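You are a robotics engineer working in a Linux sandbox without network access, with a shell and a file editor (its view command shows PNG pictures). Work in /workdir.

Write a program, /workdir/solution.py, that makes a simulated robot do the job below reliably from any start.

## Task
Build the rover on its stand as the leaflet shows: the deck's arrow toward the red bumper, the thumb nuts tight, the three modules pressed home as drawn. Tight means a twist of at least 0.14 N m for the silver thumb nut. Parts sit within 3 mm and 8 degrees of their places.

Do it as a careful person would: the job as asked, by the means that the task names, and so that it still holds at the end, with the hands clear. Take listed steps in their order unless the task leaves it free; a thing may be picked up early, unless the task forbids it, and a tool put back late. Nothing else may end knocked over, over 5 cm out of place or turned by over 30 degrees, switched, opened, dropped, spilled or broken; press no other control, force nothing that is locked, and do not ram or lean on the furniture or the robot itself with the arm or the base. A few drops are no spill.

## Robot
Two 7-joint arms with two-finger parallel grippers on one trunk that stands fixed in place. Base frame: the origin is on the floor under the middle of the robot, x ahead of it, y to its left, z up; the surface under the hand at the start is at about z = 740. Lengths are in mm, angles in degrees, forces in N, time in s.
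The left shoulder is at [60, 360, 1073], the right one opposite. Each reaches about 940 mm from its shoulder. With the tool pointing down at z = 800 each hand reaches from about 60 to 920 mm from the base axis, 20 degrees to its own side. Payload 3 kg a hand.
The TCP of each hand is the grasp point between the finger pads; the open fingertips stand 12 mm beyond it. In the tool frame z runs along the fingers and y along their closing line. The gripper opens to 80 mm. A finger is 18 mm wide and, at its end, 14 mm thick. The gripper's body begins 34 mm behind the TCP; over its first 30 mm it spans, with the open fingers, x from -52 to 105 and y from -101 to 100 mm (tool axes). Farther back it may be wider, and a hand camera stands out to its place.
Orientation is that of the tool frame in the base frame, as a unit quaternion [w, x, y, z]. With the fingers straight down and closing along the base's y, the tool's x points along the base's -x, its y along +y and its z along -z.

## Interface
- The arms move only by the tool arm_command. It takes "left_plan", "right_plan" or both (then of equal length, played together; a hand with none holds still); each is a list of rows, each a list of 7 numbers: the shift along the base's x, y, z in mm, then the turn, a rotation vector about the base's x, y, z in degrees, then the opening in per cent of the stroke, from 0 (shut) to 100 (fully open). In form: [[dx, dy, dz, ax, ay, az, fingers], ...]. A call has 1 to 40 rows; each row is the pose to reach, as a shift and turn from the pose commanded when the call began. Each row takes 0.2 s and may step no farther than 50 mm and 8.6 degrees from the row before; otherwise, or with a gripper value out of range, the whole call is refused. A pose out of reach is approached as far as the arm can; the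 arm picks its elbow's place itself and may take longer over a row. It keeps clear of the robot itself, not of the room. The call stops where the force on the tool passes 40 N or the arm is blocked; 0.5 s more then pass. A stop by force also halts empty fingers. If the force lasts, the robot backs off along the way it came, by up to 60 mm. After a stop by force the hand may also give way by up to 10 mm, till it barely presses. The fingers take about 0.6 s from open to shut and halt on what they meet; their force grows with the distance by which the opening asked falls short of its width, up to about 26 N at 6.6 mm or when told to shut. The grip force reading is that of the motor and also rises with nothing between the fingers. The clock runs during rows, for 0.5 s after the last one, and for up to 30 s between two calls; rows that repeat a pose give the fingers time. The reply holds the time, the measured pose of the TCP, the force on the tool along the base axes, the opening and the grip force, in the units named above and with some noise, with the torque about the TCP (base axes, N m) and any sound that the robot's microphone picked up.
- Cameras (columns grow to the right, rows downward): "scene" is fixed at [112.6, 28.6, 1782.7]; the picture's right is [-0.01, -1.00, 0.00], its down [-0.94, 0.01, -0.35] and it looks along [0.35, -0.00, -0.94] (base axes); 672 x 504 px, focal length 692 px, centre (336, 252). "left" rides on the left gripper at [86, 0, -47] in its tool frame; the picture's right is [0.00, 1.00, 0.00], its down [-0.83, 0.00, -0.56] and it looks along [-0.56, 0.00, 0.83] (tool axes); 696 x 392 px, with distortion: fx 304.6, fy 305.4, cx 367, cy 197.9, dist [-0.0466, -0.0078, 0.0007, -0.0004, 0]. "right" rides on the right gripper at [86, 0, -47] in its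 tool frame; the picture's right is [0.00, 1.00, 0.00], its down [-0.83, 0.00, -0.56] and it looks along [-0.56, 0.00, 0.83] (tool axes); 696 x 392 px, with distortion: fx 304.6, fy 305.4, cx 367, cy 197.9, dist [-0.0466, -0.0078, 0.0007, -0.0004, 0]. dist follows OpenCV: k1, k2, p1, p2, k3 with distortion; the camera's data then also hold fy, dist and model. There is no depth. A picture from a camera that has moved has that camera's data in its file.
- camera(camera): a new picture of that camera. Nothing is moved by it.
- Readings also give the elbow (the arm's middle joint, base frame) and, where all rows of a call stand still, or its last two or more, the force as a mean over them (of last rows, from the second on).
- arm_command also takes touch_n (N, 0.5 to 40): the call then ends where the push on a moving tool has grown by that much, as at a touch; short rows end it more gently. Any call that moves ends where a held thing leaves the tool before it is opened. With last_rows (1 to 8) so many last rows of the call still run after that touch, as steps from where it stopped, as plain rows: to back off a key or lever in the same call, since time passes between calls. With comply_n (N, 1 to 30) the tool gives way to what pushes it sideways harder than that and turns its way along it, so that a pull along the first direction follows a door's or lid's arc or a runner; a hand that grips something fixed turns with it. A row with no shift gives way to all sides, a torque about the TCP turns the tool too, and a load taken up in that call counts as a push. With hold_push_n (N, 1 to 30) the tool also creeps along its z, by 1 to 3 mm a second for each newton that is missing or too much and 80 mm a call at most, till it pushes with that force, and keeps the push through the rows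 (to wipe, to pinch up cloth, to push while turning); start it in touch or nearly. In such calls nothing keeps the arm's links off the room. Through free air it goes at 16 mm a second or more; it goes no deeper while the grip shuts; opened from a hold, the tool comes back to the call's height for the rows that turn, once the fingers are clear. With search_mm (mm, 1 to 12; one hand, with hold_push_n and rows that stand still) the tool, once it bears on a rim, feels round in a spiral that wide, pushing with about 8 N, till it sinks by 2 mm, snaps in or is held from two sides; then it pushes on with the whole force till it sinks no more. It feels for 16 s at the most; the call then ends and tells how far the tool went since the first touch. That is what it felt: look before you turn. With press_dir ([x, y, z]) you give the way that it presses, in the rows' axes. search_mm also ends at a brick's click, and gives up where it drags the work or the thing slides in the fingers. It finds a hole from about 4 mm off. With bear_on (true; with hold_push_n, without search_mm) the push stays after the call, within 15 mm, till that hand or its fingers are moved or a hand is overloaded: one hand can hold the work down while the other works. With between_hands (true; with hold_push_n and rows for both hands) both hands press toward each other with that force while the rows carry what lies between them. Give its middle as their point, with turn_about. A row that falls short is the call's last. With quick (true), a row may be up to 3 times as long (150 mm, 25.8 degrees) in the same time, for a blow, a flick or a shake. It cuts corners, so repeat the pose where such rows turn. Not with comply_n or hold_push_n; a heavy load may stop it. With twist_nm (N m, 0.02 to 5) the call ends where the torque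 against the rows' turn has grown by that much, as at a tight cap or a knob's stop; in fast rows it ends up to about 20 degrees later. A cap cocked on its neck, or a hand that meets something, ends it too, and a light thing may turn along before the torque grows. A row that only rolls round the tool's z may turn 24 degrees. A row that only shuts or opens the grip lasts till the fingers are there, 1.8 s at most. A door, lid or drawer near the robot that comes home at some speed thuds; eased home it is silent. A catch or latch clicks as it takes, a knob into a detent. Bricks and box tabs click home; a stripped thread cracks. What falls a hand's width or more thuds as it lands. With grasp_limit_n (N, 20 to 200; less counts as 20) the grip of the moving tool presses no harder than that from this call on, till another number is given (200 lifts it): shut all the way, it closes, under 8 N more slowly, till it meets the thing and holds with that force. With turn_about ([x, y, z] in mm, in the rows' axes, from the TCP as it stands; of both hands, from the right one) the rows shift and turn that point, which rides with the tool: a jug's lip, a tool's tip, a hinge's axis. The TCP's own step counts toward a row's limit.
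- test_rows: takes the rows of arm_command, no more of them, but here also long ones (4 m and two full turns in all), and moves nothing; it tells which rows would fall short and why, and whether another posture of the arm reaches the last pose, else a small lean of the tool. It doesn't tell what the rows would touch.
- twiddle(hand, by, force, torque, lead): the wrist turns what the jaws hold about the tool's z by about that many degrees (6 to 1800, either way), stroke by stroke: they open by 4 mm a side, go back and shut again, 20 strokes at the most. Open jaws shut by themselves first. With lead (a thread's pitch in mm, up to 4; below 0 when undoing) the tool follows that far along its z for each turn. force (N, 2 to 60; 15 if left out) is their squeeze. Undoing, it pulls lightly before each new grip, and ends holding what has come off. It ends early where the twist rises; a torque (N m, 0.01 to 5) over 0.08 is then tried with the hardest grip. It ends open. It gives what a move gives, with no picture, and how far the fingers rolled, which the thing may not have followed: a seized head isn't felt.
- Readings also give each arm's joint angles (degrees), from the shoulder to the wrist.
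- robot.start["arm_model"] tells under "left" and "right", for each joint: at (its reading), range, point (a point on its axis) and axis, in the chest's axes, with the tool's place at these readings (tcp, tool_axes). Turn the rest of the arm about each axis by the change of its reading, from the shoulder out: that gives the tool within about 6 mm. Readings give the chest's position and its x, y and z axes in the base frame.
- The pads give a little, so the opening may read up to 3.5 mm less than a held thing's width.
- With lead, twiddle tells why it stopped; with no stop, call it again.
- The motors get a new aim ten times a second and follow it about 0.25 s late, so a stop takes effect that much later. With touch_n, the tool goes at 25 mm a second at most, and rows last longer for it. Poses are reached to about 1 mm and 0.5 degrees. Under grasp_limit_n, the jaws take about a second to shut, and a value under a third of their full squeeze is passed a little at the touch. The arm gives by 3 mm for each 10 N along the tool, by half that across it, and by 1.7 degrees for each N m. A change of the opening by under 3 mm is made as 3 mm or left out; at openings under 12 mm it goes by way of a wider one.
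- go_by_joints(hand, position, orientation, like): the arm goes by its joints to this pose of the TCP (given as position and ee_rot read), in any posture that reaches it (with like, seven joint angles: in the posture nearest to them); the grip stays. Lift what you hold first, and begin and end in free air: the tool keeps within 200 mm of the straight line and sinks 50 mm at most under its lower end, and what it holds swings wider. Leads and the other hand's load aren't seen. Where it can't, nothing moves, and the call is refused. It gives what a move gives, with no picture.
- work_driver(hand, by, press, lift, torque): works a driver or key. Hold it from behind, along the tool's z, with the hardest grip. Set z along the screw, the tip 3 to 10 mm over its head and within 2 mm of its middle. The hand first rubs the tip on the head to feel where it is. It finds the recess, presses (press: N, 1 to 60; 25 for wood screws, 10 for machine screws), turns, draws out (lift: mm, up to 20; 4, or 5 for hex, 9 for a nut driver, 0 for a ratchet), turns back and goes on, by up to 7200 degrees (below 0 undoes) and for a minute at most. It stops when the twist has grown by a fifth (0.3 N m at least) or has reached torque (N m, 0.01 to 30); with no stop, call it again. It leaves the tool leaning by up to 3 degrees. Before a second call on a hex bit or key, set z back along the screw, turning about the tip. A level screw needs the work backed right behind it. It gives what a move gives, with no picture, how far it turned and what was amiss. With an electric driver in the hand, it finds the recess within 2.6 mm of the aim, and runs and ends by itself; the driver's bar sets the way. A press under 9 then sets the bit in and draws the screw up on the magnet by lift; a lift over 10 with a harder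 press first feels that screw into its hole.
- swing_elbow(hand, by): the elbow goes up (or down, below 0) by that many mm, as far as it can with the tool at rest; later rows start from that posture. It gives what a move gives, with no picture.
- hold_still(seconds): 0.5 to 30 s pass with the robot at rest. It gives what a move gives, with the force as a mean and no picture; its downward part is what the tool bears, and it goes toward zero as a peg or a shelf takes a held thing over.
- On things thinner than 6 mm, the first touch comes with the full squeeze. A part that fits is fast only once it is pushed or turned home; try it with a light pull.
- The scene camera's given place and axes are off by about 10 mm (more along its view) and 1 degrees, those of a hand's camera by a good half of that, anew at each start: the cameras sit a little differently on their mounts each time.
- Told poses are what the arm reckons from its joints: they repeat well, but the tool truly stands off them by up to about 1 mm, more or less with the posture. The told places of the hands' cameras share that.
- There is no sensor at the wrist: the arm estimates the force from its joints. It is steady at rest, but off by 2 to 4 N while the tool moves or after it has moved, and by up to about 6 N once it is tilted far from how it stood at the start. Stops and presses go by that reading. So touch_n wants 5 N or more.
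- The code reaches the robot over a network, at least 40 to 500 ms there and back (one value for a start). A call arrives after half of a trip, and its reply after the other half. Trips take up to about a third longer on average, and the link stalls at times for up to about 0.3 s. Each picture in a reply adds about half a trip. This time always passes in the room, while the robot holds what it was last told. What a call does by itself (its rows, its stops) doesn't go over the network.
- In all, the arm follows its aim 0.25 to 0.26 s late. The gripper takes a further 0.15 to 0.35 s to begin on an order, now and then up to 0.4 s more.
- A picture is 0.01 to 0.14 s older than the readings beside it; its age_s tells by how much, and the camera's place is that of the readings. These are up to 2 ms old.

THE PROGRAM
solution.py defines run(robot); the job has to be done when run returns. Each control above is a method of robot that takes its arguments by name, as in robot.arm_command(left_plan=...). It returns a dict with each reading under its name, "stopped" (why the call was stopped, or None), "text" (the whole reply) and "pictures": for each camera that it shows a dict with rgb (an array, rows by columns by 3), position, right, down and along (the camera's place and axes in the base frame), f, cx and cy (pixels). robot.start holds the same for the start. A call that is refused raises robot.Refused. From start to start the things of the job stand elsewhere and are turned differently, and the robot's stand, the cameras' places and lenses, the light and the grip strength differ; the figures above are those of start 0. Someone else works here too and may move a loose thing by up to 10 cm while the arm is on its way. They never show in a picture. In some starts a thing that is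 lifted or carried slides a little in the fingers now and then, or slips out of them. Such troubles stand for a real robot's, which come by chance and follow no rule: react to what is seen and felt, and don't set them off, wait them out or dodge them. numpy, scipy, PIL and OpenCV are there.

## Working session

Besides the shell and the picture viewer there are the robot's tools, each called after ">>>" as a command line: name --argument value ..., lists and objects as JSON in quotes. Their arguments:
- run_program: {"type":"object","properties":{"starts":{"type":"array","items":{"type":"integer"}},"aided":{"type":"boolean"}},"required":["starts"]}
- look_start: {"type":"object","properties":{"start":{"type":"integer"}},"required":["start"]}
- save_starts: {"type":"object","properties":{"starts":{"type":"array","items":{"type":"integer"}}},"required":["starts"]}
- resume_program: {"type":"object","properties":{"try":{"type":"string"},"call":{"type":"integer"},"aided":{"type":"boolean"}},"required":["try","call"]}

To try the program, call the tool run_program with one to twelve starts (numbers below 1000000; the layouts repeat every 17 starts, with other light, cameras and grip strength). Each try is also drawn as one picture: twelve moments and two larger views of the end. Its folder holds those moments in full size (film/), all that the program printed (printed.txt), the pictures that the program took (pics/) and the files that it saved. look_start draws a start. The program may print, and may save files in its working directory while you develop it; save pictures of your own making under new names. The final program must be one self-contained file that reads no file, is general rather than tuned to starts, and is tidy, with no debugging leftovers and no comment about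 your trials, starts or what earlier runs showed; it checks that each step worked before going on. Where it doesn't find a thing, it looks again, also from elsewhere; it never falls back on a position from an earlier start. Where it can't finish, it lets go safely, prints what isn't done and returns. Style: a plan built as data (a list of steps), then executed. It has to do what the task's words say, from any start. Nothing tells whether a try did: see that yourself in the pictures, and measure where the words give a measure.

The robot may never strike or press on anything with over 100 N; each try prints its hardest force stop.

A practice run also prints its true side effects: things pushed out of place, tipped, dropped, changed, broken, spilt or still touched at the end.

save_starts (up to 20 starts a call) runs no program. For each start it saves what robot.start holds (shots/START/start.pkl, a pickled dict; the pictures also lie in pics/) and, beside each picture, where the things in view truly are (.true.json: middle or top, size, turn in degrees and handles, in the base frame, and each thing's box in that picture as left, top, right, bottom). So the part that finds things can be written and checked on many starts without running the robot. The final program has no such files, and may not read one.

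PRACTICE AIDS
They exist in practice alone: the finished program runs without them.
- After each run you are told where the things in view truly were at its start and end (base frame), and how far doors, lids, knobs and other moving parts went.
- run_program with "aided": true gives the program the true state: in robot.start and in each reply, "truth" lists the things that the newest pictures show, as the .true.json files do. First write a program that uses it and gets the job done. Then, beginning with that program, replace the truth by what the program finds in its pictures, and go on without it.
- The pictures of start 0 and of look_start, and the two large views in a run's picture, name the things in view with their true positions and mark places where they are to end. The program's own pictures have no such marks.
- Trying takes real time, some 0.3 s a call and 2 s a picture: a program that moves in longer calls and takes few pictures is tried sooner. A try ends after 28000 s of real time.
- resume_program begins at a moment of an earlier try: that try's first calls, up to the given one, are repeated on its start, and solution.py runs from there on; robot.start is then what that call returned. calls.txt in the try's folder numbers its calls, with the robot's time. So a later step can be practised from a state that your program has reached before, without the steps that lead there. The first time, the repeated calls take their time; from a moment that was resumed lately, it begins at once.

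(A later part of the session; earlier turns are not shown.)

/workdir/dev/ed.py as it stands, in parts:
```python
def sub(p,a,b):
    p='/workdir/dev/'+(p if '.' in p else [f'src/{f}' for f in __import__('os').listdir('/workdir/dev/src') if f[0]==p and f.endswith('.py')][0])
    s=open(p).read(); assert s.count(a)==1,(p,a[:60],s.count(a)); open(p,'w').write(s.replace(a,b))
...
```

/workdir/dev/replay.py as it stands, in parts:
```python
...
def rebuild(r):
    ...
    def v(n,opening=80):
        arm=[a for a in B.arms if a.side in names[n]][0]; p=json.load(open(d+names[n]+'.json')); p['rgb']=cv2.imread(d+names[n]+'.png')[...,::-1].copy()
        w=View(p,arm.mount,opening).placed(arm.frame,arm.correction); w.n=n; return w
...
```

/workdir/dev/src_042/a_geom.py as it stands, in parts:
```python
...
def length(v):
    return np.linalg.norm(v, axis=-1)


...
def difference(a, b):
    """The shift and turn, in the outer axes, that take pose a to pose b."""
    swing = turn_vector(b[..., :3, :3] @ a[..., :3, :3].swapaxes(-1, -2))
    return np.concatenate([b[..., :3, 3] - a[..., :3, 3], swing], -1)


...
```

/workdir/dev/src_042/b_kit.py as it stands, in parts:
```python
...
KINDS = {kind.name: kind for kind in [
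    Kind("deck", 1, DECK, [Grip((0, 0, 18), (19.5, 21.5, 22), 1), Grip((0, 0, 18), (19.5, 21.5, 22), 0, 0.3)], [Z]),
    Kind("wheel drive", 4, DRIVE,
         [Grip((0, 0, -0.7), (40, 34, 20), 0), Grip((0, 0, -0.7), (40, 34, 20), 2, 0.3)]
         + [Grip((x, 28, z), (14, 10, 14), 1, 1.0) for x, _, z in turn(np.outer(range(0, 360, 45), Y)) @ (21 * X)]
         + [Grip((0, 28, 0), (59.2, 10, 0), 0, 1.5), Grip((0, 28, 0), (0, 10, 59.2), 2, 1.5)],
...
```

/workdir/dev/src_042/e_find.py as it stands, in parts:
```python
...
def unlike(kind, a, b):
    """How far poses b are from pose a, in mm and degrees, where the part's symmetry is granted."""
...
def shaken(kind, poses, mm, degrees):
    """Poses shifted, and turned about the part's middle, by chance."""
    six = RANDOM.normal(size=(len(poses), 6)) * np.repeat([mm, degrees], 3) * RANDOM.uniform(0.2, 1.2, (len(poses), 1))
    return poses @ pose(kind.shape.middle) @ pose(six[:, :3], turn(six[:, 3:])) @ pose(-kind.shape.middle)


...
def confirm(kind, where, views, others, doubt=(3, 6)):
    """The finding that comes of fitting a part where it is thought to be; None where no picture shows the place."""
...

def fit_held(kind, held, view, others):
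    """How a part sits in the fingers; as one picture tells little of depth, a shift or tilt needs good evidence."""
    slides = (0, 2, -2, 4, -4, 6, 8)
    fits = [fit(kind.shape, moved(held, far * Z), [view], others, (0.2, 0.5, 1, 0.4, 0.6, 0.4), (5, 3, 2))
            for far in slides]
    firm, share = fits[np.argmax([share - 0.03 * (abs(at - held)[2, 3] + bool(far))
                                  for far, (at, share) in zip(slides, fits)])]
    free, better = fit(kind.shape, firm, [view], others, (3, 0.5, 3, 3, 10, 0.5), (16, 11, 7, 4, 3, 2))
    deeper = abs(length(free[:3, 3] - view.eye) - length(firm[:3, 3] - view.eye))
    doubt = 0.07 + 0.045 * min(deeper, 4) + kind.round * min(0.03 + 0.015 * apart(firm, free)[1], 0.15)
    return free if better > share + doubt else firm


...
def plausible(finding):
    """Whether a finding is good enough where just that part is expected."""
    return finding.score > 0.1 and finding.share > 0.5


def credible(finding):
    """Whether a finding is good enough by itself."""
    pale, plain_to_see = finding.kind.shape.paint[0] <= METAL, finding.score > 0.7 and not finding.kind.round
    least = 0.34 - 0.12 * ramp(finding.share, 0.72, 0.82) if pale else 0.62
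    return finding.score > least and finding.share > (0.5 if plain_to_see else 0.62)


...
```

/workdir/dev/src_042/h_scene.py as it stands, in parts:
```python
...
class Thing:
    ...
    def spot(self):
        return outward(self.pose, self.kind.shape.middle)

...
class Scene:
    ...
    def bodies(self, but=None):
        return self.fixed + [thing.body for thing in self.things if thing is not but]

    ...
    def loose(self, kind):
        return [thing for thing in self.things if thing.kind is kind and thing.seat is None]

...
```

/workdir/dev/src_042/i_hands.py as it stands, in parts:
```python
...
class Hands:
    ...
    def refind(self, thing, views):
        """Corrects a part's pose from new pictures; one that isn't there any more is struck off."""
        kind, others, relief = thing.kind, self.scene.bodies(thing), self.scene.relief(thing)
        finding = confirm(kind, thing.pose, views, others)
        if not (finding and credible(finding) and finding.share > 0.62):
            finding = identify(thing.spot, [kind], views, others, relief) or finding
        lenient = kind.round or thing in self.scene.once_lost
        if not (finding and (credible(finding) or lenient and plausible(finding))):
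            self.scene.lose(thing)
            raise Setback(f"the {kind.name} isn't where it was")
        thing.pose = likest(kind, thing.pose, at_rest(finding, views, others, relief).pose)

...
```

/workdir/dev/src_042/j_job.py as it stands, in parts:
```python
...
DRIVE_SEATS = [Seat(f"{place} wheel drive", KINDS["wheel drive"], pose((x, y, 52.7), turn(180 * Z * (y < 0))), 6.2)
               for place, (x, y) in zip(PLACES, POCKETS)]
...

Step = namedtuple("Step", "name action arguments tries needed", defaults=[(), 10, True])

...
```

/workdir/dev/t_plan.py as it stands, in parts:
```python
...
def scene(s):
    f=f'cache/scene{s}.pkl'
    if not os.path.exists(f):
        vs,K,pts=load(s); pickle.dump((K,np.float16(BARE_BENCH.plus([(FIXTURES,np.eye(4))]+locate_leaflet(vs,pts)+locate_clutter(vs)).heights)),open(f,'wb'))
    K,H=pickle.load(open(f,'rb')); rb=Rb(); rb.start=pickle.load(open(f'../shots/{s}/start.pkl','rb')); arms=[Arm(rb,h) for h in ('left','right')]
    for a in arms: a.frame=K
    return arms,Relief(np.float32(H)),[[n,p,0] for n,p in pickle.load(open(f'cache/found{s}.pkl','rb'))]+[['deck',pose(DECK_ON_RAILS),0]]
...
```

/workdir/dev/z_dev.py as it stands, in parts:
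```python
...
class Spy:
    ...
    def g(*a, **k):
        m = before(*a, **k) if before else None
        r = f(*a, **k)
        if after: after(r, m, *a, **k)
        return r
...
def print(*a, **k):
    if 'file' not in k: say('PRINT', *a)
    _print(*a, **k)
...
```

```bash
cd /workdir/dev; cat src/f_arm.py; cat /tmp/t860.py
```

```text
# ---------------------------------------------------------------- the arms

class Linkage:
    """The kinematics of one arm, for many postures at once."""

    def __init__(self, start, side):
        model, chest = start["arm_model"][side], pose(start["chest position"], np.transpose(start["chest axes"]))
        self.zero, self.points = np.array(model["at"]), outward(chest, model["point"])
        self.axes = unit(model["axis"]) @ chest[:3, :3].T
        self.tool = tool_pose(start, side)
        self.low, self.high = np.array(model["range"], float).T
        self.low[3], self.low[5], self.high[3] = 27, -26, 176

    def forward(self, joints):
        """Tool poses, wrist places, and how the tools move with each joint (in units of 200 mm and of radians)."""
        axes, at, spins, pivots = np.eye(3)[None], np.zeros((len(joints), 3)), [], []
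        for axis, point, change in zip(self.axes, self.points, np.radians(joints - self.zero).T[..., None, None]):
            pivots.append(at + axes @ point)
            cross = np.cross(np.eye(3), axis)
            axes = axes @ (np.eye(3) + np.sin(change) * cross + (1 - np.cos(change)) * (cross @ cross))
            spins.append(axes @ axis)
            at = pivots[-1] - axes @ point
        tools, spins = pose(at, axes) @ self.tool, np.stack(spins, 1)
        sweeps = np.cross(spins, tools[:, None, :3, 3] - np.stack(pivots, 1)) / 200
        return tools, pivots[5], np.concatenate([sweeps, spins], 2)

    def solve(self, tools):
        """Elbow-up postures for tool poses, their wrist places, and their strain: from 0, infinite out of reach."""
        wrists = tools[:, :3, 3] - 200 * tools[:, :3, 2] - self.points[0]
        bearing = np.degrees(np.arctan2(wrists[:, 1], wrists[:, 0]))
        yaw = np.degrees(np.arctan2(-tools[:, 1, 0] - tools[:, 0, 1], tools[:, 1, 1] - tools[:, 0, 0]))
        way = np.sign(self.axes[0, 2])
        joints = np.tile([0.0, 15, 0, 120, 0, 45, 0], (len(tools), 1))
        joints[:, 0], joints[:, 6] = way * bearing, way * (bearing - yaw)
        ease = np.array([1, 1, 0.05, 1, 1, 1, 1])[:, None]
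        for _ in range(10):
            reached, wrists, rates = self.forward(joints)
            miss = difference(reached, tools) / np.repeat([200, np.degrees(1)], 3)
            push = np.linalg.solve(rates.swapaxes(1, 2) @ (ease * rates) + 1e-3 * np.eye(6), miss[..., None])
            change = np.degrees(ease * rates @ push)[..., 0]
            joints += change * np.minimum(1, 25 / (abs(change).max(1, keepdims=True) + 1e-9))
        middle = (self.low[6] + self.high[6]) / 2
        joints[:, 6] = (joints[:, 6] - middle + 180) % 360 + middle - 180
        room = np.minimum(joints - self.low, self.high - joints).min(1)
        strain = ramp(room, 25, 6) ** 2 + ramp(abs(joints[:, 4]), 45, 130) + ramp(abs(joints[:, 2]), 10, 30)
        fine = (room > 6) & (length(miss) < 0.01) & (abs(joints[:, 4]) < 130) & (abs(joints[:, 2]) < 30)
        return joints, wrists, np.where(fine, strain, np.inf)


def tool_pose(readings, side):
    w, x, y, z = readings[side + "_ee_rot"]
    return pose(readings[side + "_position"], Rotation.from_quat([x, y, z, w]).as_matrix())


def tool_axes(yaw, lean=0):
    """Fingers down; the camera looks toward yaw, and more steeply as lean grows."""
    return turn(yaw * Z) @ turn((180 + lean) * Y)


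def backed_off(tools, far):
    return tools @ pose(-far * Z)


class Setback(Exception):
    """Something didn't go as planned and has to be tried anew, after a look round the spot if one is given."""

    def __init__(self, message, spot=None):
        super().__init__(message)
        self.spot = spot


class Arm:
    """One arm with its hand, its camera and what it holds. Its poses are in the frame that it has been given."""

    def __init__(self, robot, side):
        self.robot, self.side, self.outside = robot, side, 1 if side == "left" else -1
        self.linkage = Linkage(robot.start, side)
        self.reply, self.commanded, self.jaws = robot.start, tool_pose(robot.start, side), STROKE
        self.mount = inverse(self.commanded) @ camera_pose(robot.start["pictures"][side])
        self.frame, self.correction = np.eye(4), np.eye(4)
        self.load, self.held, self.barred, self.snapped = None, np.eye(4), [], False

    def reading(self, name):
        return np.array(self.reply[f"{self.side}_{name}"], float)

    @property
    def tool(self):
        return inverse(self.frame) @ tool_pose(self.reply, self.side)

    @property
    def aim(self):
        return inverse(self.frame) @ self.commanded

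    def strain(self, tools):
        """How awkward these tool poses are for this arm; infinite where it can't take them."""
        _, wrists, strain = self.linkage.solve(self.frame @ tools)
        ends = np.array([wrists, (self.frame @ tools)[:, :3, 3]])
        crossing = np.max(-self.outside * ends[..., 1], 0)
        other_arm = length(ends[..., :2] - self.linkage.points[0, :2] * (1, -1)).min(0)
        folded = length(wrists - self.linkage.points[1])
        along, _, high = inward(self.frame, wrists).T
        fine = (crossing < 280) & (high > 165) & (along < WALL - 95) & (other_arm > 235) & (wrists[:, 0] > 120)
        strain = strain + ramp(crossing, 0, 280) ** 2 + ramp(high, 215, 165) + ramp(other_arm, 300, 235)
        strain += ramp(folded, 280, 220) + ramp(wrists[:, 0], 200, 120)
        for mm, degrees in (apart(refused, tools) for refused in self.barred):
            strain += 6 * ramp(mm, 160, 80) * ramp(degrees, 60, 15)
        return np.where(fine, strain, np.inf)

    def play(self, poses, jaws=None, **guards):
        """Takes the tool through poses, with one opening or one for each; tells whether it went all the way."""
        openings = np.broadcast_to(np.clip(self.jaws if jaws is None else jaws, 0, STROKE), len(poses))
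        for first in range(0, len(poses), 40):
            part = self.frame @ np.array(poses[first:first + 40])
            rows = np.c_[difference(self.commanded, part), 100 * openings[first:first + 40] / STROKE]
            self.reply = self.robot.arm_command(**{f"{self.side}_plan": rows.tolist()}, **guards)
            self.commanded, self.jaws = part[-1], rows[-1, 6] * STROKE / 100
            self.snapped |= self.heard("snap")
            short = "out of reach" in self.reply["text"]
            if short:
                self.barred.append(poses[-1])
            if short or self.reply["stopped"]:
                self.commanded = tool_pose(self.reply, self.side)
                return False
        return True

    def slide(self, goal, step=35, **guards):
        """Goes straight to a pose, so many mm a row, and slower at the end."""
        six = difference(self.aim, goal)
        count = int(np.ceil(max(length(six[:3]) / step, length(six[3:]) / 7, 1)))
        shares = np.r_[np.arange(1, count), count - 0.3, count] / count
        return self.play(stepped(self.aim, shares[:, None] * six), **guards)

    def set_jaws(self, opening):
        if abs(opening - self.jaws) > 1:
            self.play([self.aim] * 2, opening)
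        return self.reading("opening")

    def grip(self, limit=200):
        self.play([self.aim] * 2, 0, grasp_limit_n=limit)
        return self.reading("opening")

    def heard(self, sound):
        return any(line.startswith("heard") and sound in line for line in self.reply["text"].splitlines())

    def posture(self, goal):
        joints = self.linkage.solve((self.frame @ goal)[None])[0]
        return np.clip(joints[0], self.linkage.low + 2, self.linkage.high - 2)

    def swing(self, goal, like=None):
        """Goes to a pose by the joints, and ends with the elbow up; tells whether the robot found a way."""
        target, like = self.frame @ goal, self.posture(goal) if like is None else like
        x, y, z, w = Rotation.from_matrix(target[:3, :3]).as_quat().tolist()
        try:
            self.reply = self.robot.go_by_joints(hand=self.side, position=target[:3, 3].tolist(),
                                                 orientation=[w, x, y, z], like=like.tolist())
        except self.robot.Refused:
            return False
        self.commanded = target
        if self.reply["stopped"] or max(apart(self.tool, goal)) > 4:
            self.commanded = tool_pose(self.reply, self.side)
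            raise self.stoppage()
        return True

    def stoppage(self):
        why = f" ({self.reply['stopped']})" if self.reply["stopped"] else ""
        return Setback(f"the {self.side} hand didn't get all the way{why}")

    def cross(self, goal):
        """Swings to a pose, in short hops where the robot finds no long way; a pose that it won't take is barred."""
        if self.swing(goal):
            return True
        postures = np.linspace(self.reading("joint angles"), self.posture(goal), 6)[1:-1]
        for number, (hop, posture) in enumerate(zip(inverse(self.frame) @ self.linkage.forward(postures)[0], postures)):
            if (self.swing(hop, posture) or number < 2 and self.slide(hop, 20)) and self.swing(goal):
                return True
        self.barred.append(goal)
        return False

    def settle(self, goal, within=0.3, **guards):
        """Creeps to a pose till the tool is measured there; the aim then differs by what the joints stick."""
        free = self.slide(goal, 6, **guards)
        for _ in range(4):
            miss = difference(self.tool, goal)
            if not free or length(self.reading("wrist_force")) > 9 or not within < length(miss[:3] * (1, 1, 0.5)) < 3:
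                break
            free = self.play([stepped(self.aim, 0.7 * miss)])
        return free and apart(self.tool, goal)[0] < 2

    def sink(self, lowest, lag=2.6):
        """Lowers the tool to a height, or till it lags behind its aim, as it does by 3 mm for each 10 N."""
        free = self.tool[2, 3] - self.aim[2, 3]
        while self.tool[2, 3] > lowest and self.tool[2, 3] - self.aim[2, 3] < free + lag:
            if not self.slide(moved(self.aim, -np.clip(self.tool[2, 3] - lowest, 1, lag + 0.4) * Z), 3):
                break

    def eyes(self, tools):
        return (tools @ self.mount @ self.correction)[..., :3, 3]

    def viewpoint(self, spot, far, axes):
        """The tool pose, with these axes, from which the camera looks at a spot."""
        camera = self.mount @ self.correction
        return pose(spot - axes @ outward(camera, (0, -0.1 * far, far)), axes)

    def pause(self, seconds):
        self.reply = self.robot.hold_still(seconds=seconds)

    def look(self):
        self.pause(0.5)
        picture = self.robot.camera(camera=self.side)["pictures"][self.side]
        return View(picture, self.mount, self.reading("opening")).placed(self.frame, self.correction)
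from replay import *
B=rebuild('42/860'); keep(B,'k860')
k=KINDS['wheel drive']
ds=B.scene.loose(k); print([fmt(t.pose) for t in ds], fmt(B.scene.fixed[2][1]))
t=min(ds,key=lambda t:length(t.spot[:2]-(-175,110)))
for o,s in zip([d for d in ds if d is not t],DRIVE_SEATS): o.pose,o.seat=s.pose,s
others=B.scene.bodies(t); P=t.pose; ims=[]
def show(tag,f): print(tag,f and (round(f.score,2),round(f.share,2),credible(f),plausible(f),fmt(f.pose),difference(P,f.pose)))
f=confirm(k,P,[B.v(n) for n in (232,236,239,242,245)],others); show('round',f); P=f.pose
for a,b in ((212,217),(250,256),(289,295)):
    vs=[B.v(a,80 if a>212 else 24),B.v(b,24)]
    show('confirm',confirm(k,P,vs,others))
    for v in vs: show('  one',confirm(k,P,[v],others))
    show('identify',identify(t.spot,[k],vs,others,B.scene.relief(t)))
    ims+=[crop(v,t.spot,55,[(DRIVE,P)],others=others) for v in vs]
save('t',ims,3,1.3)
```

```bash
cd /workdir/dev; cat replay.py | head -80; cat build.sh; cat src/d_fit.py; cat ed.py
```

```text
"""rebuild(run) -> Builder calibrated from a final-build run's own pictures; B.v(n, opening) gives a View"""
from lib import *
import json
def rebuild(r):
    d=rundir(r)+'/pics/'; names={int(f.split('_')[0]):f[:-4] for f in os.listdir(d) if f.endswith('.png') and not f.startswith('000')}
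    ns=sorted(names); B=restore('31/269',min(int(os.path.basename(f)[2:-4]) for f in glob.glob(rundir('31/269')+'/ck*.pkl') if int(os.path.basename(f)[2:-4])>50))
    def v(n,opening=80):
        arm=[a for a in B.arms if a.side in names[n]][0]; p=json.load(open(d+names[n]+'.json')); p['rgb']=cv2.imread(d+names[n]+'.png')[...,::-1].copy()
        w=View(p,arm.mount,opening).placed(arm.frame,arm.correction); w.n=n; return w
    todo=list(ns)
    for a in B.arms: a.swing=lambda *x:True; a.look=lambda:v(todo.pop(0)); a.correction=np.eye(4)
    def sweep(arm):
        out=[]
        while arm.side in names[todo[0]] and len(out)<12: out.append(v(todo.pop(0)))
        return out
    B.sweep=sweep; B.find_kit(); B.v,B.ns=v,ns
    return B
def target(v,z=10):
    ray=v.pose[:3,:3]@unit(np.array([0,-0.1,1])); return (v.eye+ray*(z-v.eye[2])/ray[2])[:2].round().astype(int).tolist()
def keep(B,name):
    pickle.dump(([(a.frame,a.correction) for a in B.arms],[([tuple(x) for x in s.solids],s.step,p) for s,p in B.scene.fixed[2:]],[(t.kind.name,t.pose) for t in B.scene.things]),open(f'cache/{name}.pkl','wb'))
#!/usr/bin/env bash
# build.sh            -> final solution;  build.sh dev "python lines" [extra file] -> with logging wrapper
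cd /workdir/dev
cat src/*.py > ../solution.py
if [ "$1" = dev ]; then cat z_dev.py >> ../solution.py; [ -n "$3" ] && cat $3 >> ../solution.py; echo "$2" >> ../solution.py; fi
python -m py_compile ../solution.py && wc -l ../solution.py


# ---------------------------------------------------------------- fitting shapes to pictures

Match = namedtuple("Match", "view points pixels normals weights")


def match_edges(shape, where, view, others, reach):
    """Pairs a shape's edges with the picture's, up to reach pixels to either side."""
    shown = view.shows(view.project(outward(where, shape.edges[0])))
    index, across, sides = outline(shape, where, view.eye, others, shown)
    if len(index) < 6:
        return None
    points = outward(where, shape.edges[0][index])
    uv = view.project(points)
    along = unit(view.project(points + 0.1 * np.cross(unit(points - view.eye), across)) - uv)
    normals = along[:, ::-1] * (-1, 1)
    normals *= np.sign(np.sum(normals * (view.project(points + 0.1 * across) - uv), 1))[:, None]
    offsets, image = np.arange(-reach - 1.5, reach + 1.6, 0.5), view.balanced
    profile = sum(sample(image, (uv + shift * along)[:, None] + offsets[:, None] * normals[:, None], cv2.INTER_CUBIC)
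                  for shift in (-1, 0, 1)) / 3
    rise = (profile[:, 3:] + profile[:, 2:-1] - profile[:, 1:-2] - profile[:, :-3]) / 2
    offsets = (offsets[3:] + offsets[:-3]) / 2
    expected = unit(COLOURS[sides[:, 1]] - COLOURS[sides[:, 0]])
    rise = np.where(sides.max(1, keepdims=True) > METAL, np.einsum("ndc,nc->nd", rise, expected), length(rise))
    inner = rise[:, 1:-1]
    peaks = inner * (inner >= rise[:, 2:]) * (inner > rise[:, :-2]) * np.exp(-0.85 * (offsets[1:-1] / reach) ** 2)
    rows, best = np.arange(len(uv)), peaks.argmax(1) + 1
    before, top, after = (rise[rows, best + k] for k in (-1, 0, 1))
    shifts = offsets[best] + np.clip(0.25 * (before - after) / np.minimum(before - 2 * top + after, -1e-6), -0.5, 0.5)
    return Match(view, shape.edges[0][index], uv + shifts[:, None] * normals, normals,
                 ramp(top, 4, 24) * (peaks.max(1) > 0))


def edge_misses(matches, where):
    return np.concatenate([np.sum((m.view.project(outward(where, m.points)) - m.pixels) * m.normals, 1)
                           for m in matches])


def fit(shape, start, views, others=(), doubt=(20, 30), reaches=(4, 2.5, 1.5)):
    """Moves a shape till its edges lie on the pictures', trusting start within doubt (mm, degrees).

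    Gives the pose and the share of the edges that were found.
    """
    six, share = np.zeros(6), 0.0
    trust = np.diag(2 / np.repeat(doubt, 6 // len(doubt)) ** 2)
    for reach in reaches:
        matches = [m for view in views if (m := match_edges(shape, stepped(start, six), view, others, reach))]
        if not matches:
            return start, 0.0
        strengths = np.concatenate([m.weights for m in matches])
        misses = edge_misses(matches, stepped(start, six))
        rates = np.array([edge_misses(matches, stepped(start, six + 0.01 * e)) - misses for e in np.eye(6)]) / 0.01
        for scale in np.array([1, 0.6, 0.4, 0.3, 0.3]) * reach:
            weighted = rates * strengths / (1 + (misses / scale) ** 2) ** 2
            change = -np.linalg.solve(weighted @ rates.T + trust, weighted @ misses + trust @ six)
            six, misses = six + change, misses + change @ rates
        share = np.mean(np.sqrt(strengths) * (abs(misses) < 1))
    return stepped(start, six), share
def sub(p,a,b):
    p='/workdir/dev/'+(p if '.' in p else [f'src/{f}' for f in __import__('os').listdir('/workdir/dev/src') if f[0]==p and f.endswith('.py')][0])
    s=open(p).read(); assert s.count(a)==1,(p,a[:60],s.count(a)); open(p,'w').write(s.replace(a,b))
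def redef(p,name,new):
    "replace a whole def (method or function)"
    import re
    p='/workdir/dev/'+[f'src/{f}' for f in __import__('os').listdir('/workdir/dev/src') if f[0]==p and f.endswith('.py')][0]
    s=open(p).read(); m=list(re.finditer(r'^( *)def '+name+r'\(.*\n(?:\n*\1 +.*\n)*',s,re.M)); assert len(m)==1,(name,len(m))
    open(p,'w').write(s[:m[0].start()]+new.lstrip('\n')+s[m[0].end():])
```

```bash
cd /workdir/dev; time PYTHONPATH=.:$PYTHONPATH python /tmp/t860.py
```

```text
['(-342.6,95.6,17.9 t38)', '(-168.1,-185.3,25.0 t26)', '(-148.2,7.1,25.0 t26)', '(-180.7,126.0,23.5 t89)'] (-63.7,259.0,138.6 t60)
round (np.float64(1.23), np.float64(0.86), np.True_, np.True_, '(-180.6,125.9,23.5 t90)', array([ 0.09, -0.1 , -0.01, -0.64, -0.63, -0.15]))
confirm (np.float64(0.95), np.float64(0.45), np.False_, np.False_, '(-181.3,126.5,23.8 t90)', array([-0.64,  0.54,  0.27,  0.32,  0.13, -0.9 ]))
  one (np.float64(0.86), np.float64(0.62), np.True_, np.True_, '(-180.6,126.5,23.9 t91)', array([ 0.02,  0.6 ,  0.35, -0.92,  0.52, -0.42]))
  one (np.float64(1.01), np.float64(0.59), np.True_, np.True_, '(-181.7,126.7,23.4 t90)', array([-1.07,  0.82, -0.13, -0.1 ,  0.35, -0.13]))
identify None
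confirm (np.float64(0.93), np.float64(0.46), np.False_, np.False_, '(-181.2,126.4,24.1 t91)', array([-0.59,  0.53,  0.58, -0.68, -1.67, -1.23]))
  one (np.float64(0.95), np.float64(0.73), np.True_, np.True_, '(-180.4,126.8,23.8 t91)', array([ 0.29,  0.84,  0.23, -0.69, -0.89, -0.13]))
  one (np.float64(0.92), np.float64(0.69), np.True_, np.True_, '(-181.4,125.9,23.6 t89)', array([-0.74, -0.04,  0.05,  0.68,  0.24, -0.16]))
identify None
confirm (np.float64(0.94), np.float64(0.4), np.False_, np.False_, '(-181.3,126.4,23.5 t90)', array([-0.69,  0.51, -0.01, -0.04, -0.38, -0.56]))
  one (np.float64(0.85), np.float64(0.63), np.True_, np.True_, '(-180.9,126.7,23.7 t90)', array([-0.22,  0.79,  0.15, -0.57,  0.76, -0.25]))
  one (np.float64(1.01), np.float64(0.55), np.True_, np.True_, '(-181.6,126.6,23.3 t91)', array([-0.91,  0.72, -0.24, -0.57, -0.55, -0.46]))
identify None
real	0m22.222s
user	0m22.682s
sys	0m0.351s
```

```bash
cd /workdir/dev; cat pushes.py; cat z_dev.py; cat calls.py; cat lib.py | head -40; ls /workdir | head -80
```

```text
import sys,glob,re
for d in sorted(sum([glob.glob(f'/workdir/runs/{a}_*') for a in sys.argv[1:]],[])):
    out=[];cur=None
    for l in open(d+'/log.txt'):
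        w=l.split()
        if w[1:2]==['TAKE']:
            cur=None
            if re.search(r'-> \(-?(80|78|0)\.0,-?0\.0,(80.4|81.0|120.0)',l): cur=[w[2][:3]+' '+w[w.index('->')-1],[],[]]; out.append(cur)
        if w[1:2]==['STEP'] and w[3]=='check': cur=None
        if cur and w[1:2]==['seat'] and not cur[2]: cur[1]=w[2]
        if cur and w[1:2]==['push']: cur[2].append('S' if w[3]=='True' else w[5])
    print(d.split('/')[-1][1:].replace('_start','/'),' | '.join(f"{a} x{b} {','.join(c)}" for a,b,c in out))


# ================================================================ development wrapper
import pickle, time, os, sys, traceback, glob
np.set_printoptions(precision=1, suppress=True, linewidth=200)
cv2.setNumThreads(1)
_OUT = open('log.txt', 'w'); _T0 = time.time(); _TR = []; _N = [0]; _TS = [0]
def say(*a): print(f'#{_N[0]}', *a, file=_OUT, flush=True)
def fmt(p): return f"({p[0,3]:.1f},{p[1,3]:.1f},{p[2,3]:.1f} t{angle(p[:3,2],Z):.0f})"
def six(a, b): return ' '.join(f'{v:.1f}' for v in difference(a, b))
class Spy:
    def __init__(s, r): s.r = r; s.start = r.start; s.Refused = r.Refused
    def __getattr__(s, name):
        def call(**k):
            t = time.time()
            try: r = getattr(s.r, name)(**k)
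            except s.Refused as e: say('REFUSED', name, e); raise
            if r.get('truth'): _TR.append((_N[0] + 1, r['truth'])); pickle.dump(_TR, open('truth.pkl', 'wb'))
            _N[0] += 1; _TS[0] = r.get('time_s', _TS[0])
            h = k.get('hand') or ('left' if 'left_plan' in k else 'right' if 'right_plan' in k else None)
            extra = [l[:170] for l in r['text'].split('\n') if not l.startswith(('left_', 'right_', 'chest', 'time_s', 'stops so far', 'left joints allow', 'right joints allow'))]
            if h: say('  .', name[:3], h[0], len(k.get(h + '_plan', [])), r[h + '_position'], 'F', r[h + '_wrist_force'], 'M', r[h + '_wrist_torque'], 'op', r[h + '_opening'], r[h + '_finger_force'], f"q{np.array(r[h + '_joint angles']).astype(int).tolist()} {time.time() - t:.1f}s")
            if h and extra: say('  NOTE', extra)
            return r
        return call
def wrap(owner, name, after=None, before=None):
    f = owner[name] if isinstance(owner, dict) else getattr(owner, name)
    def g(*a, **k):
        m = before(*a, **k) if before else None
        r = f(*a, **k)
        if after: after(r, m, *a, **k)
        return r
    g.__name__ = name
    owner.__setitem__(name, g) if isinstance(owner, dict) else setattr(owner, name, g)
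_B = [None]; os.makedirs('views', exist_ok=True)
def things(b): return [(t.kind.name, t.pose, t.seat and t.seat.name, t.stopovers, t.fast) for t in b.scene.things] if b.scene else []
def _look(v, m, arm):
    d = {k: x for k, x in v.__dict__.items() if k != 'rgb'}
    pickle.dump(dict(view=d, png=cv2.imencode('.png', v.rgb)[1], side=arm.side, things=things(_B[0]), load=arm.load and _B[0].scene.things.index(arm.load), held=arm.held, frame=arm.frame, correction=arm.correction), open(f'views/{_N[0]}.pkl', 'wb')); say('  look')
wrap(Arm, 'look', _look)
wrap(Hands, 'take', before=lambda s, t, tr: say('TAKE', t.kind.name, fmt(t.pose), f"{tr.arm.side} c{tr.cost:.1f} w{tr.width:.0f} op{tr.pick.opening:.0f}/{tr.put.opening:.0f} {angle(tr.pick.tool[:3,2],-Z):.0f}/{angle(tr.put.tool[:3,2],-Z):.0f} ->", fmt(tr.put.tool @ tr.held)))
wrap(Hands, 'refind', lambda r, m, s, t, v: say(' refind', six(m, t.pose)), lambda s, t, v: t.pose)
wrap(Hands, 'study_load', lambda r, m, s, a: say(' held', six(m, a.held)), lambda s, a: a.held)
wrap(Builder, 'follow_board', lambda r, m, s, *a: m is not s.arms[0].frame and say('REANCHOR', six(np.eye(4), inverse(m) @ s.arms[0].frame)), lambda s, *a: s.arms[0].frame)
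wrap(Builder, 'locate_seat', lambda r, m, s, seat, *a: say(' seat', six(seat.pose, r)))
wrap(Hands, 'drag', lambda r, m, s, t: say('DRAG', t.kind.name, r, fmt(m), fmt(t.pose)), lambda s, t: t.pose)
wrap(Arm, 'sink', lambda r, m, a, low, *x: say(f' sink {a.load and a.load.kind.name} above {a.tool[2,3] - low:.1f}', fmt(a.tool @ a.held), 'F', a.reading('wrist_force')))
wrap(Builder, 'push', lambda r, m, s, a, low, *x: say(f' push snap {a.snapped} above {a.tool[2,3] - low - 3:.1f}', 'F', a.reading('wrist_force')))
wrap(Builder, 'stroke', lambda r, m, s, a, t, a0, a1, *x: say(f' stroke {a1 - a0} twist {r[1]:.2f}', fmt(r[0])))
wrap(Arm, 'settle', lambda r, m, a, g, *x, **k: say('  settle', r, _N[0] - m, six(g, a.tool)), lambda *a, **k: _N[0])
wrap(globals(), 'confirm', lambda r, m, k, w, *a, **kw: say('  confirm', k.name, r and f'{r.score:.2f}/{r.share:.2f} {six(w, r.pose)}'))
wrap(globals(), 'identify', lambda r, m, spot, *a: say('  identify', spot, r and f'{r.kind.name} {r.score:.2f}/{r.share:.2f} {fmt(r.pose)}'))
wrap(globals(), 'fit', lambda r, m, sh, st, *a, **k: sys._getframe(2).f_code.co_name not in ('search', 'confirm') and say('  fit', sys._getframe(2).f_code.co_name, f'{r[1]:.2f}', six(st, r[0])))
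_print = print
def print(*a, **k):
    if 'file' not in k: say('PRINT', *a)
    _print(*a, **k)
def checkpoint(b, n):
    arms = [{k: x for k, x in a.__dict__.items() if k not in ('robot', 'linkage', 'reply', 'load')} | dict(link=a.linkage.__dict__) for a in b.arms]
    extra = {k: v for k, v in b.__dict__.items() if k not in ('arms', 'scene', 'working')}
    pickle.dump(dict(step=n, arms=arms, extra=extra, working=b.working and b.working.side, things=things(b), fixed=[([tuple(x) for x in s.solids], s.step, p) for s, p in b.scene.fixed[2:]]), open(f'ck{_N[0]}.pkl', 'wb'))
def restore(robot, f):
    d = pickle.load(open(f, 'rb')); b = Builder.__new__(Builder); b.arms = []; b.__dict__.update(d['extra'])
    for x in d['arms']:
        a = Arm.__new__(Arm); a.linkage = Linkage.__new__(Linkage); a.linkage.__dict__.update(x.pop('link')); a.__dict__.update(x, robot=robot, reply=robot.start, load=None, snapped=False); b.arms.append(a)
    b.working = next((a for a in b.arms if a.side == d['working']), None)
    b.scene = Scene([(Shape([Solid(*x) for x in s], st), p) for s, st, p in d['fixed']])
    for n, p, seat, so, *fast in d['things']:
        t = Thing(KINDS[n], p); t.fast = any(fast); t.stopovers = so; t.seat = next((s for s in SEATS if s.name == seat), None); b.scene.things.append(t)
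    return b, d['step']
RESUME, UNTIL, ONLY = None, 99, None
_attempt, _run, _Builder_init = attempt, run, Builder.__init__
def attempt(b, step, *a, **k):
    _B[0] = b; n = [s.name for s in PLAN].index(step.name) if step.name in [s.name for s in PLAN] else -1
    if n == UNTIL: checkpoint(b, n)
    if n >= UNTIL: return True
    say('STEP', n, step.name, f'sim {_TS[0]:.0f} real {time.time() - _T0:.0f} cpu {time.process_time():.0f}')
    if b.scene and n >= 0: checkpoint(b, n)
    return _attempt(b, step, *a, **k)
def run(robot):
    robot = Spy(robot)
    try:
        if RESUME:
            b, n = restore(robot, RESUME); _B[0] = b; _N[0] = int(RESUME.split('ck')[-1][:-4])
            if callable(ONLY): ONLY(b)
            else:
                for step in [PLAN[k] for k in ONLY] if ONLY else PLAN[n:]:
                    if not attempt(b, step) and step.needed: break
                b.withdraw()
        else: _run(robot)
    except Exception: say('CRASH', traceback.format_exc()); raise
    import resource
    say('END', f'sim {_TS[0]:.0f} real {time.time() - _T0:.0f} cpu {time.process_time():.0f} mem {resource.getrusage(0).ru_maxrss >> 10}')
import sys,glob
r=sys.argv[1]; d=glob.glob(f'/workdir/runs/*{r.split("/")[0]}_start{r.split("/")[1]}')[0]
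t=0; out=[]
for n,s,_,name in (l.split() for l in open(d+'/calls.txt')):
    s=float(s)
    if int(sys.argv[2])<=int(n)<=int(sys.argv[3]): out.append((f"[{n}@{s:.0f}]" if name=='camera' else name[0]+(f"{s-t:.1f}" if len(sys.argv)>4 or s-t>6 else '')))
    t=s
print(' '.join(out))
import glob,pickle,time,sys,os
os.environ['OMP_NUM_THREADS']=os.environ['OPENBLAS_NUM_THREADS']='1'
for _f in sorted(glob.glob('/workdir/dev/src/*.py')): exec(compile(open(_f).read(),_f,'exec'))
np.set_printoptions(precision=2,suppress=True,linewidth=170)
def survey_file(s): return glob.glob(f'/workdir/runs/00[78]_start{s or 17}/survey.pkl')[0]
def save(name,ims,cols,sc=1):
    ims=[cv2.resize(np.clip(i,0,255).astype(np.uint8),None,fx=sc,fy=sc,interpolation=cv2.INTER_CUBIC if sc>1 else cv2.INTER_AREA) for i in ims]
    ims=[i if i.ndim==3 else np.dstack([i]*3) for i in ims]
    h=max(i.shape[0] for i in ims); w=max(i.shape[1] for i in ims)
    W=np.zeros((h*((len(ims)+cols-1)//cols),w*cols,3),np.uint8)
    for k,i in enumerate(ims): W[h*(k//cols):h*(k//cols)+i.shape[0],w*(k%cols):w*(k%cols)+i.shape[1]]=i
    cv2.imwrite('/workdir/v/'+name+'.jpg',W[...,::-1],[1,92])
TRUTH=pickle.load(open('/workdir/dev/truth.pkl','rb'))
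NAMES={'wheel drive':'wheel drive','rover battery':'battery','motor driver':'motor driver','rover controller':'controller','range sensor':'range sensor','silver thumb nut':'thumb nut','deck spacer':'spacer','rover deck':'deck'}
def true_kit(s): return pose(np.array([x['centre'] for x in TRUTH[s%17] if x['name']=='rover deck'][0])+(-20,255,-41),turn(-90*Z))
def load(s):
    d=pickle.load(open(survey_file(s),'rb')); c=pickle.load(open(f'/workdir/dev/cache/cal{s}.pkl','rb')); K=pose(c['K'][:3,3],turn(turn_vector(c['K'][:3,:3])*Z))
    return [View(e['pic'],inverse(tool_pose(e['read'],e['hand']))@camera_pose(e['pic']),80).placed(K,c['C'][e['hand']]) for e in d['log']],K,inward(K,c['pts'])
def crop(v,spot,half,bodies=(),size=360,others=()):
    """aimed crop with outlines of bodies"""
    spot=np.array(spot,float); far=length(spot-v.eye); ax=v.pose[:3,:3]@turn_onto(Z,inward(v.pose,spot)); f=size/2*far/half
    st=(np.arange(size)-(size-1)/2)/f; rays=np.dstack([*np.meshgrid(st,st),np.ones((size,size))])@ax.T
    im=np.clip(sample(v.balanced,v.project(v.eye+far*rays),cv2.INTER_CUBIC),0,255); im=(255*(im/255)**.8).astype(np.uint8)
    for sh,P in bodies:
        k=outline(sh,P,v.eye,[b for b in list(bodies)+list(others) if b[1] is not P])[0]; c=(outward(P,sh.edges[0][k])-v.eye)@ax
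        for q in c[:,:2]/c[:,2:]*f+(size-1)/2:
            if abs(q).max()<5000: cv2.circle(im,tuple(np.rint(q*8).astype(int).tolist()),6,(255,0,255),-1,cv2.LINE_AA,3)
    return im
def load4():
    K=true_kit(0); out=[]
    for h,H in (('l','left'),('r','right')):
        x=pickle.load(open(f'/workdir/dev/cal_{h}.pkl','rb'))['x']
        for f in sorted(glob.glob(f'/workdir/runs/004_start0/{h}[0-9]*.pkl')):
            d=pickle.load(open(f,'rb')); r=[v for k,v in d.items() if isinstance(v,dict) and H+'_position' in v][0]
            out.append(View(d['pic'],inverse(tool_pose(r,H))@camera_pose(d['pic']),80).placed(K,nudge(x)))
    return out,K
def rundir(r): return glob.glob(f'/workdir/runs/*{r.split("/")[0]}_start{r.split("/")[1]}')[0]
def getview(r,n):
    d=pickle.load(open(f'{rundir(r)}/views/{n}.pkl','rb')); v=View.__new__(View); v.__dict__.update(d['view']); v.rgb=cv2.imdecode(d['png'],1); v.d=d
    v.things=[(t[0],v.tool@d['held'] if d['load'] is not None and k==d['load'] else t[1]) for k,t in enumerate(d['things'])]
__pycache__
dev
pics
runs
shots
solution.py
start0
v
```

```bash
cd /workdir/dev; ls /workdir/runs | sed 's/_start.*//' | sort | uniq -c | tail -20; for r in 031 032 033 034 035 036 037 038 040 041; do python pushes.py "*$r" 2>/dev/null; done | cut -c1-220; df -h /workdir | tail -1
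```

```text
      1 021
      1 022
      1 023
     10 024
      1 025
     12 026
     12 027
     12 028
      1 029
      1 030
     12 031
     12 032
      1 034
      1 035
      1 036
      1 037
      1 038
     12 039
      1 041
     12 042
31/255 con 7/8 x0.6 S | mot 22/8 x[]  | mot 1/0 x-0.0 -0.4,S | ran 45/45 x0.3 S
31/256 con 9/7 x[]  | con 0/0 x0.2 1.8,6.2
31/257 
31/258 con 1/0 x1.1 S | mot 16/15 x[] S | ran 45/45 x0.2 S
31/260 con 0/0 x0.3 S | mot 23/8 x-0.2 S | ran 45/45 x0.7 S
31/261 con 0/0 x[]  | con 38/38 x0.6 S | mot 1/0 x-0.3 S | ran 45/45 x0.0 S
31/263 
31/265 con 1/0 x[]  | con 30/15 x[]  | con 15/30 x1.1 -2.7,S | mot 0/0 x-0.2 S | ran 4/0 x-0.1 6.9,7.0,S
31/266 con 15/15 x[]  | con 15/30 x1.1 S | mot 0/0 x0.0 S | ran 45/45 x[]  | ran 45/45 x-0.2 S
31/268 con 4/0 x[] 0.3,S | mot 22/23 x0.7 S | ran 45/45 x0.2 S
31/269 con 16/15 x0.5 S | mot 22/8 x[]  | mot 0/0 x[]  | mot 7/8 x-0.5 0.1,S | ran 37/52 x0.2 5.8,5.9,5.7,5.7,-3.8 | ran 5/0 x-0.5 -0.5
31/270 con 5/0 x0.3 S | mot 31/30 x-0.6 S | ran 41/8 x-0.1 S
34/514 
35/514 
36/514 
37/514 
38/514 
41/693 
/dev/vda        252G  9.6G   72G  12% /
```

```bash
cd /workdir/dev; python - <<'E'
from ed import *
sub('e','''def fit_held(kind''','''def borne_out(finding, views, others):
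    """Whether each of these pictures by itself shows a finding; together they may disagree by a millimetre."""
    singles = (confirm(finding.kind, finding.pose, [view], others, (1, 1)) for view in views)
    return all(single and credible(single) for single in singles)


def fit_held(kind''')
sub('i','''        if not (finding and (credible(finding) or lenient and plausible(finding))):
''','''        if not (finding and (credible(finding) or lenient and plausible(finding) or borne_out(finding, views, others))):
''')
sub('j','defaults=[(), 10, True]','defaults=[(), 14, True]')
E
bash build.sh; python lint.py
cat > /tmp/t860b.py <<'E'
from replay import *
B=rebuild('42/860')
k=KINDS['wheel drive']
ds=B.scene.loose(k)
t=min(ds,key=lambda t:length(t.spot[:2]-(-175,110)))
for o,s in zip([d for d in ds if d is not t],DRIVE_SEATS): o.pose,o.seat=s.pose,s
others=B.scene.bodies(t); P=t.pose
P=confirm(k,P,[B.v(n) for n in (232,236,239,242,245)],others).pose
for a,b in ((212,217),(250,256),(289,295)):
    vs=[B.v(a,80 if a>212 else 24),B.v(b,24)]
    f=confirm(k,P,vs,others); print(a,'true pose', credible(f), borne_out(f,vs,others), difference(P,f.pose))
    n=0; acc=[]
    for i in range(40):
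        Q=shaken(k,P[None],8,40)[0]; g=confirm(k,Q,vs,others)
        if g and max(np.array(unlike(k,P,g.pose))/(2,5))>1:
            n+=1
            if borne_out(g,vs,others): acc.append((credible(g),np.round(unlike(k,P,g.pose),1)))
    print('  wrong poses',n,'accepted',acc)
E
time PYTHONPATH=.:$PYTHONPATH python /tmp/t860b.py
```

```text
2508 ../solution.py

212 true pose False True [-0.64  0.54  0.27  0.32  0.13 -0.9 ]
  wrong poses 37 accepted [(np.False_, array([1. , 5.9]))]
250 true pose False True [-0.59  0.53  0.58 -0.68 -1.67 -1.23]
  wrong poses 36 accepted []
289 true pose False True [-0.69  0.51 -0.01 -0.04 -0.38 -0.56]
  wrong poses 39 accepted []
real	0m31.338s
user	0m31.890s
sys	0m0.277s
```

```bash
cd /workdir/dev; cp -r src src_043; bash build.sh dev ''
```

```text
2602 ../solution.py
```

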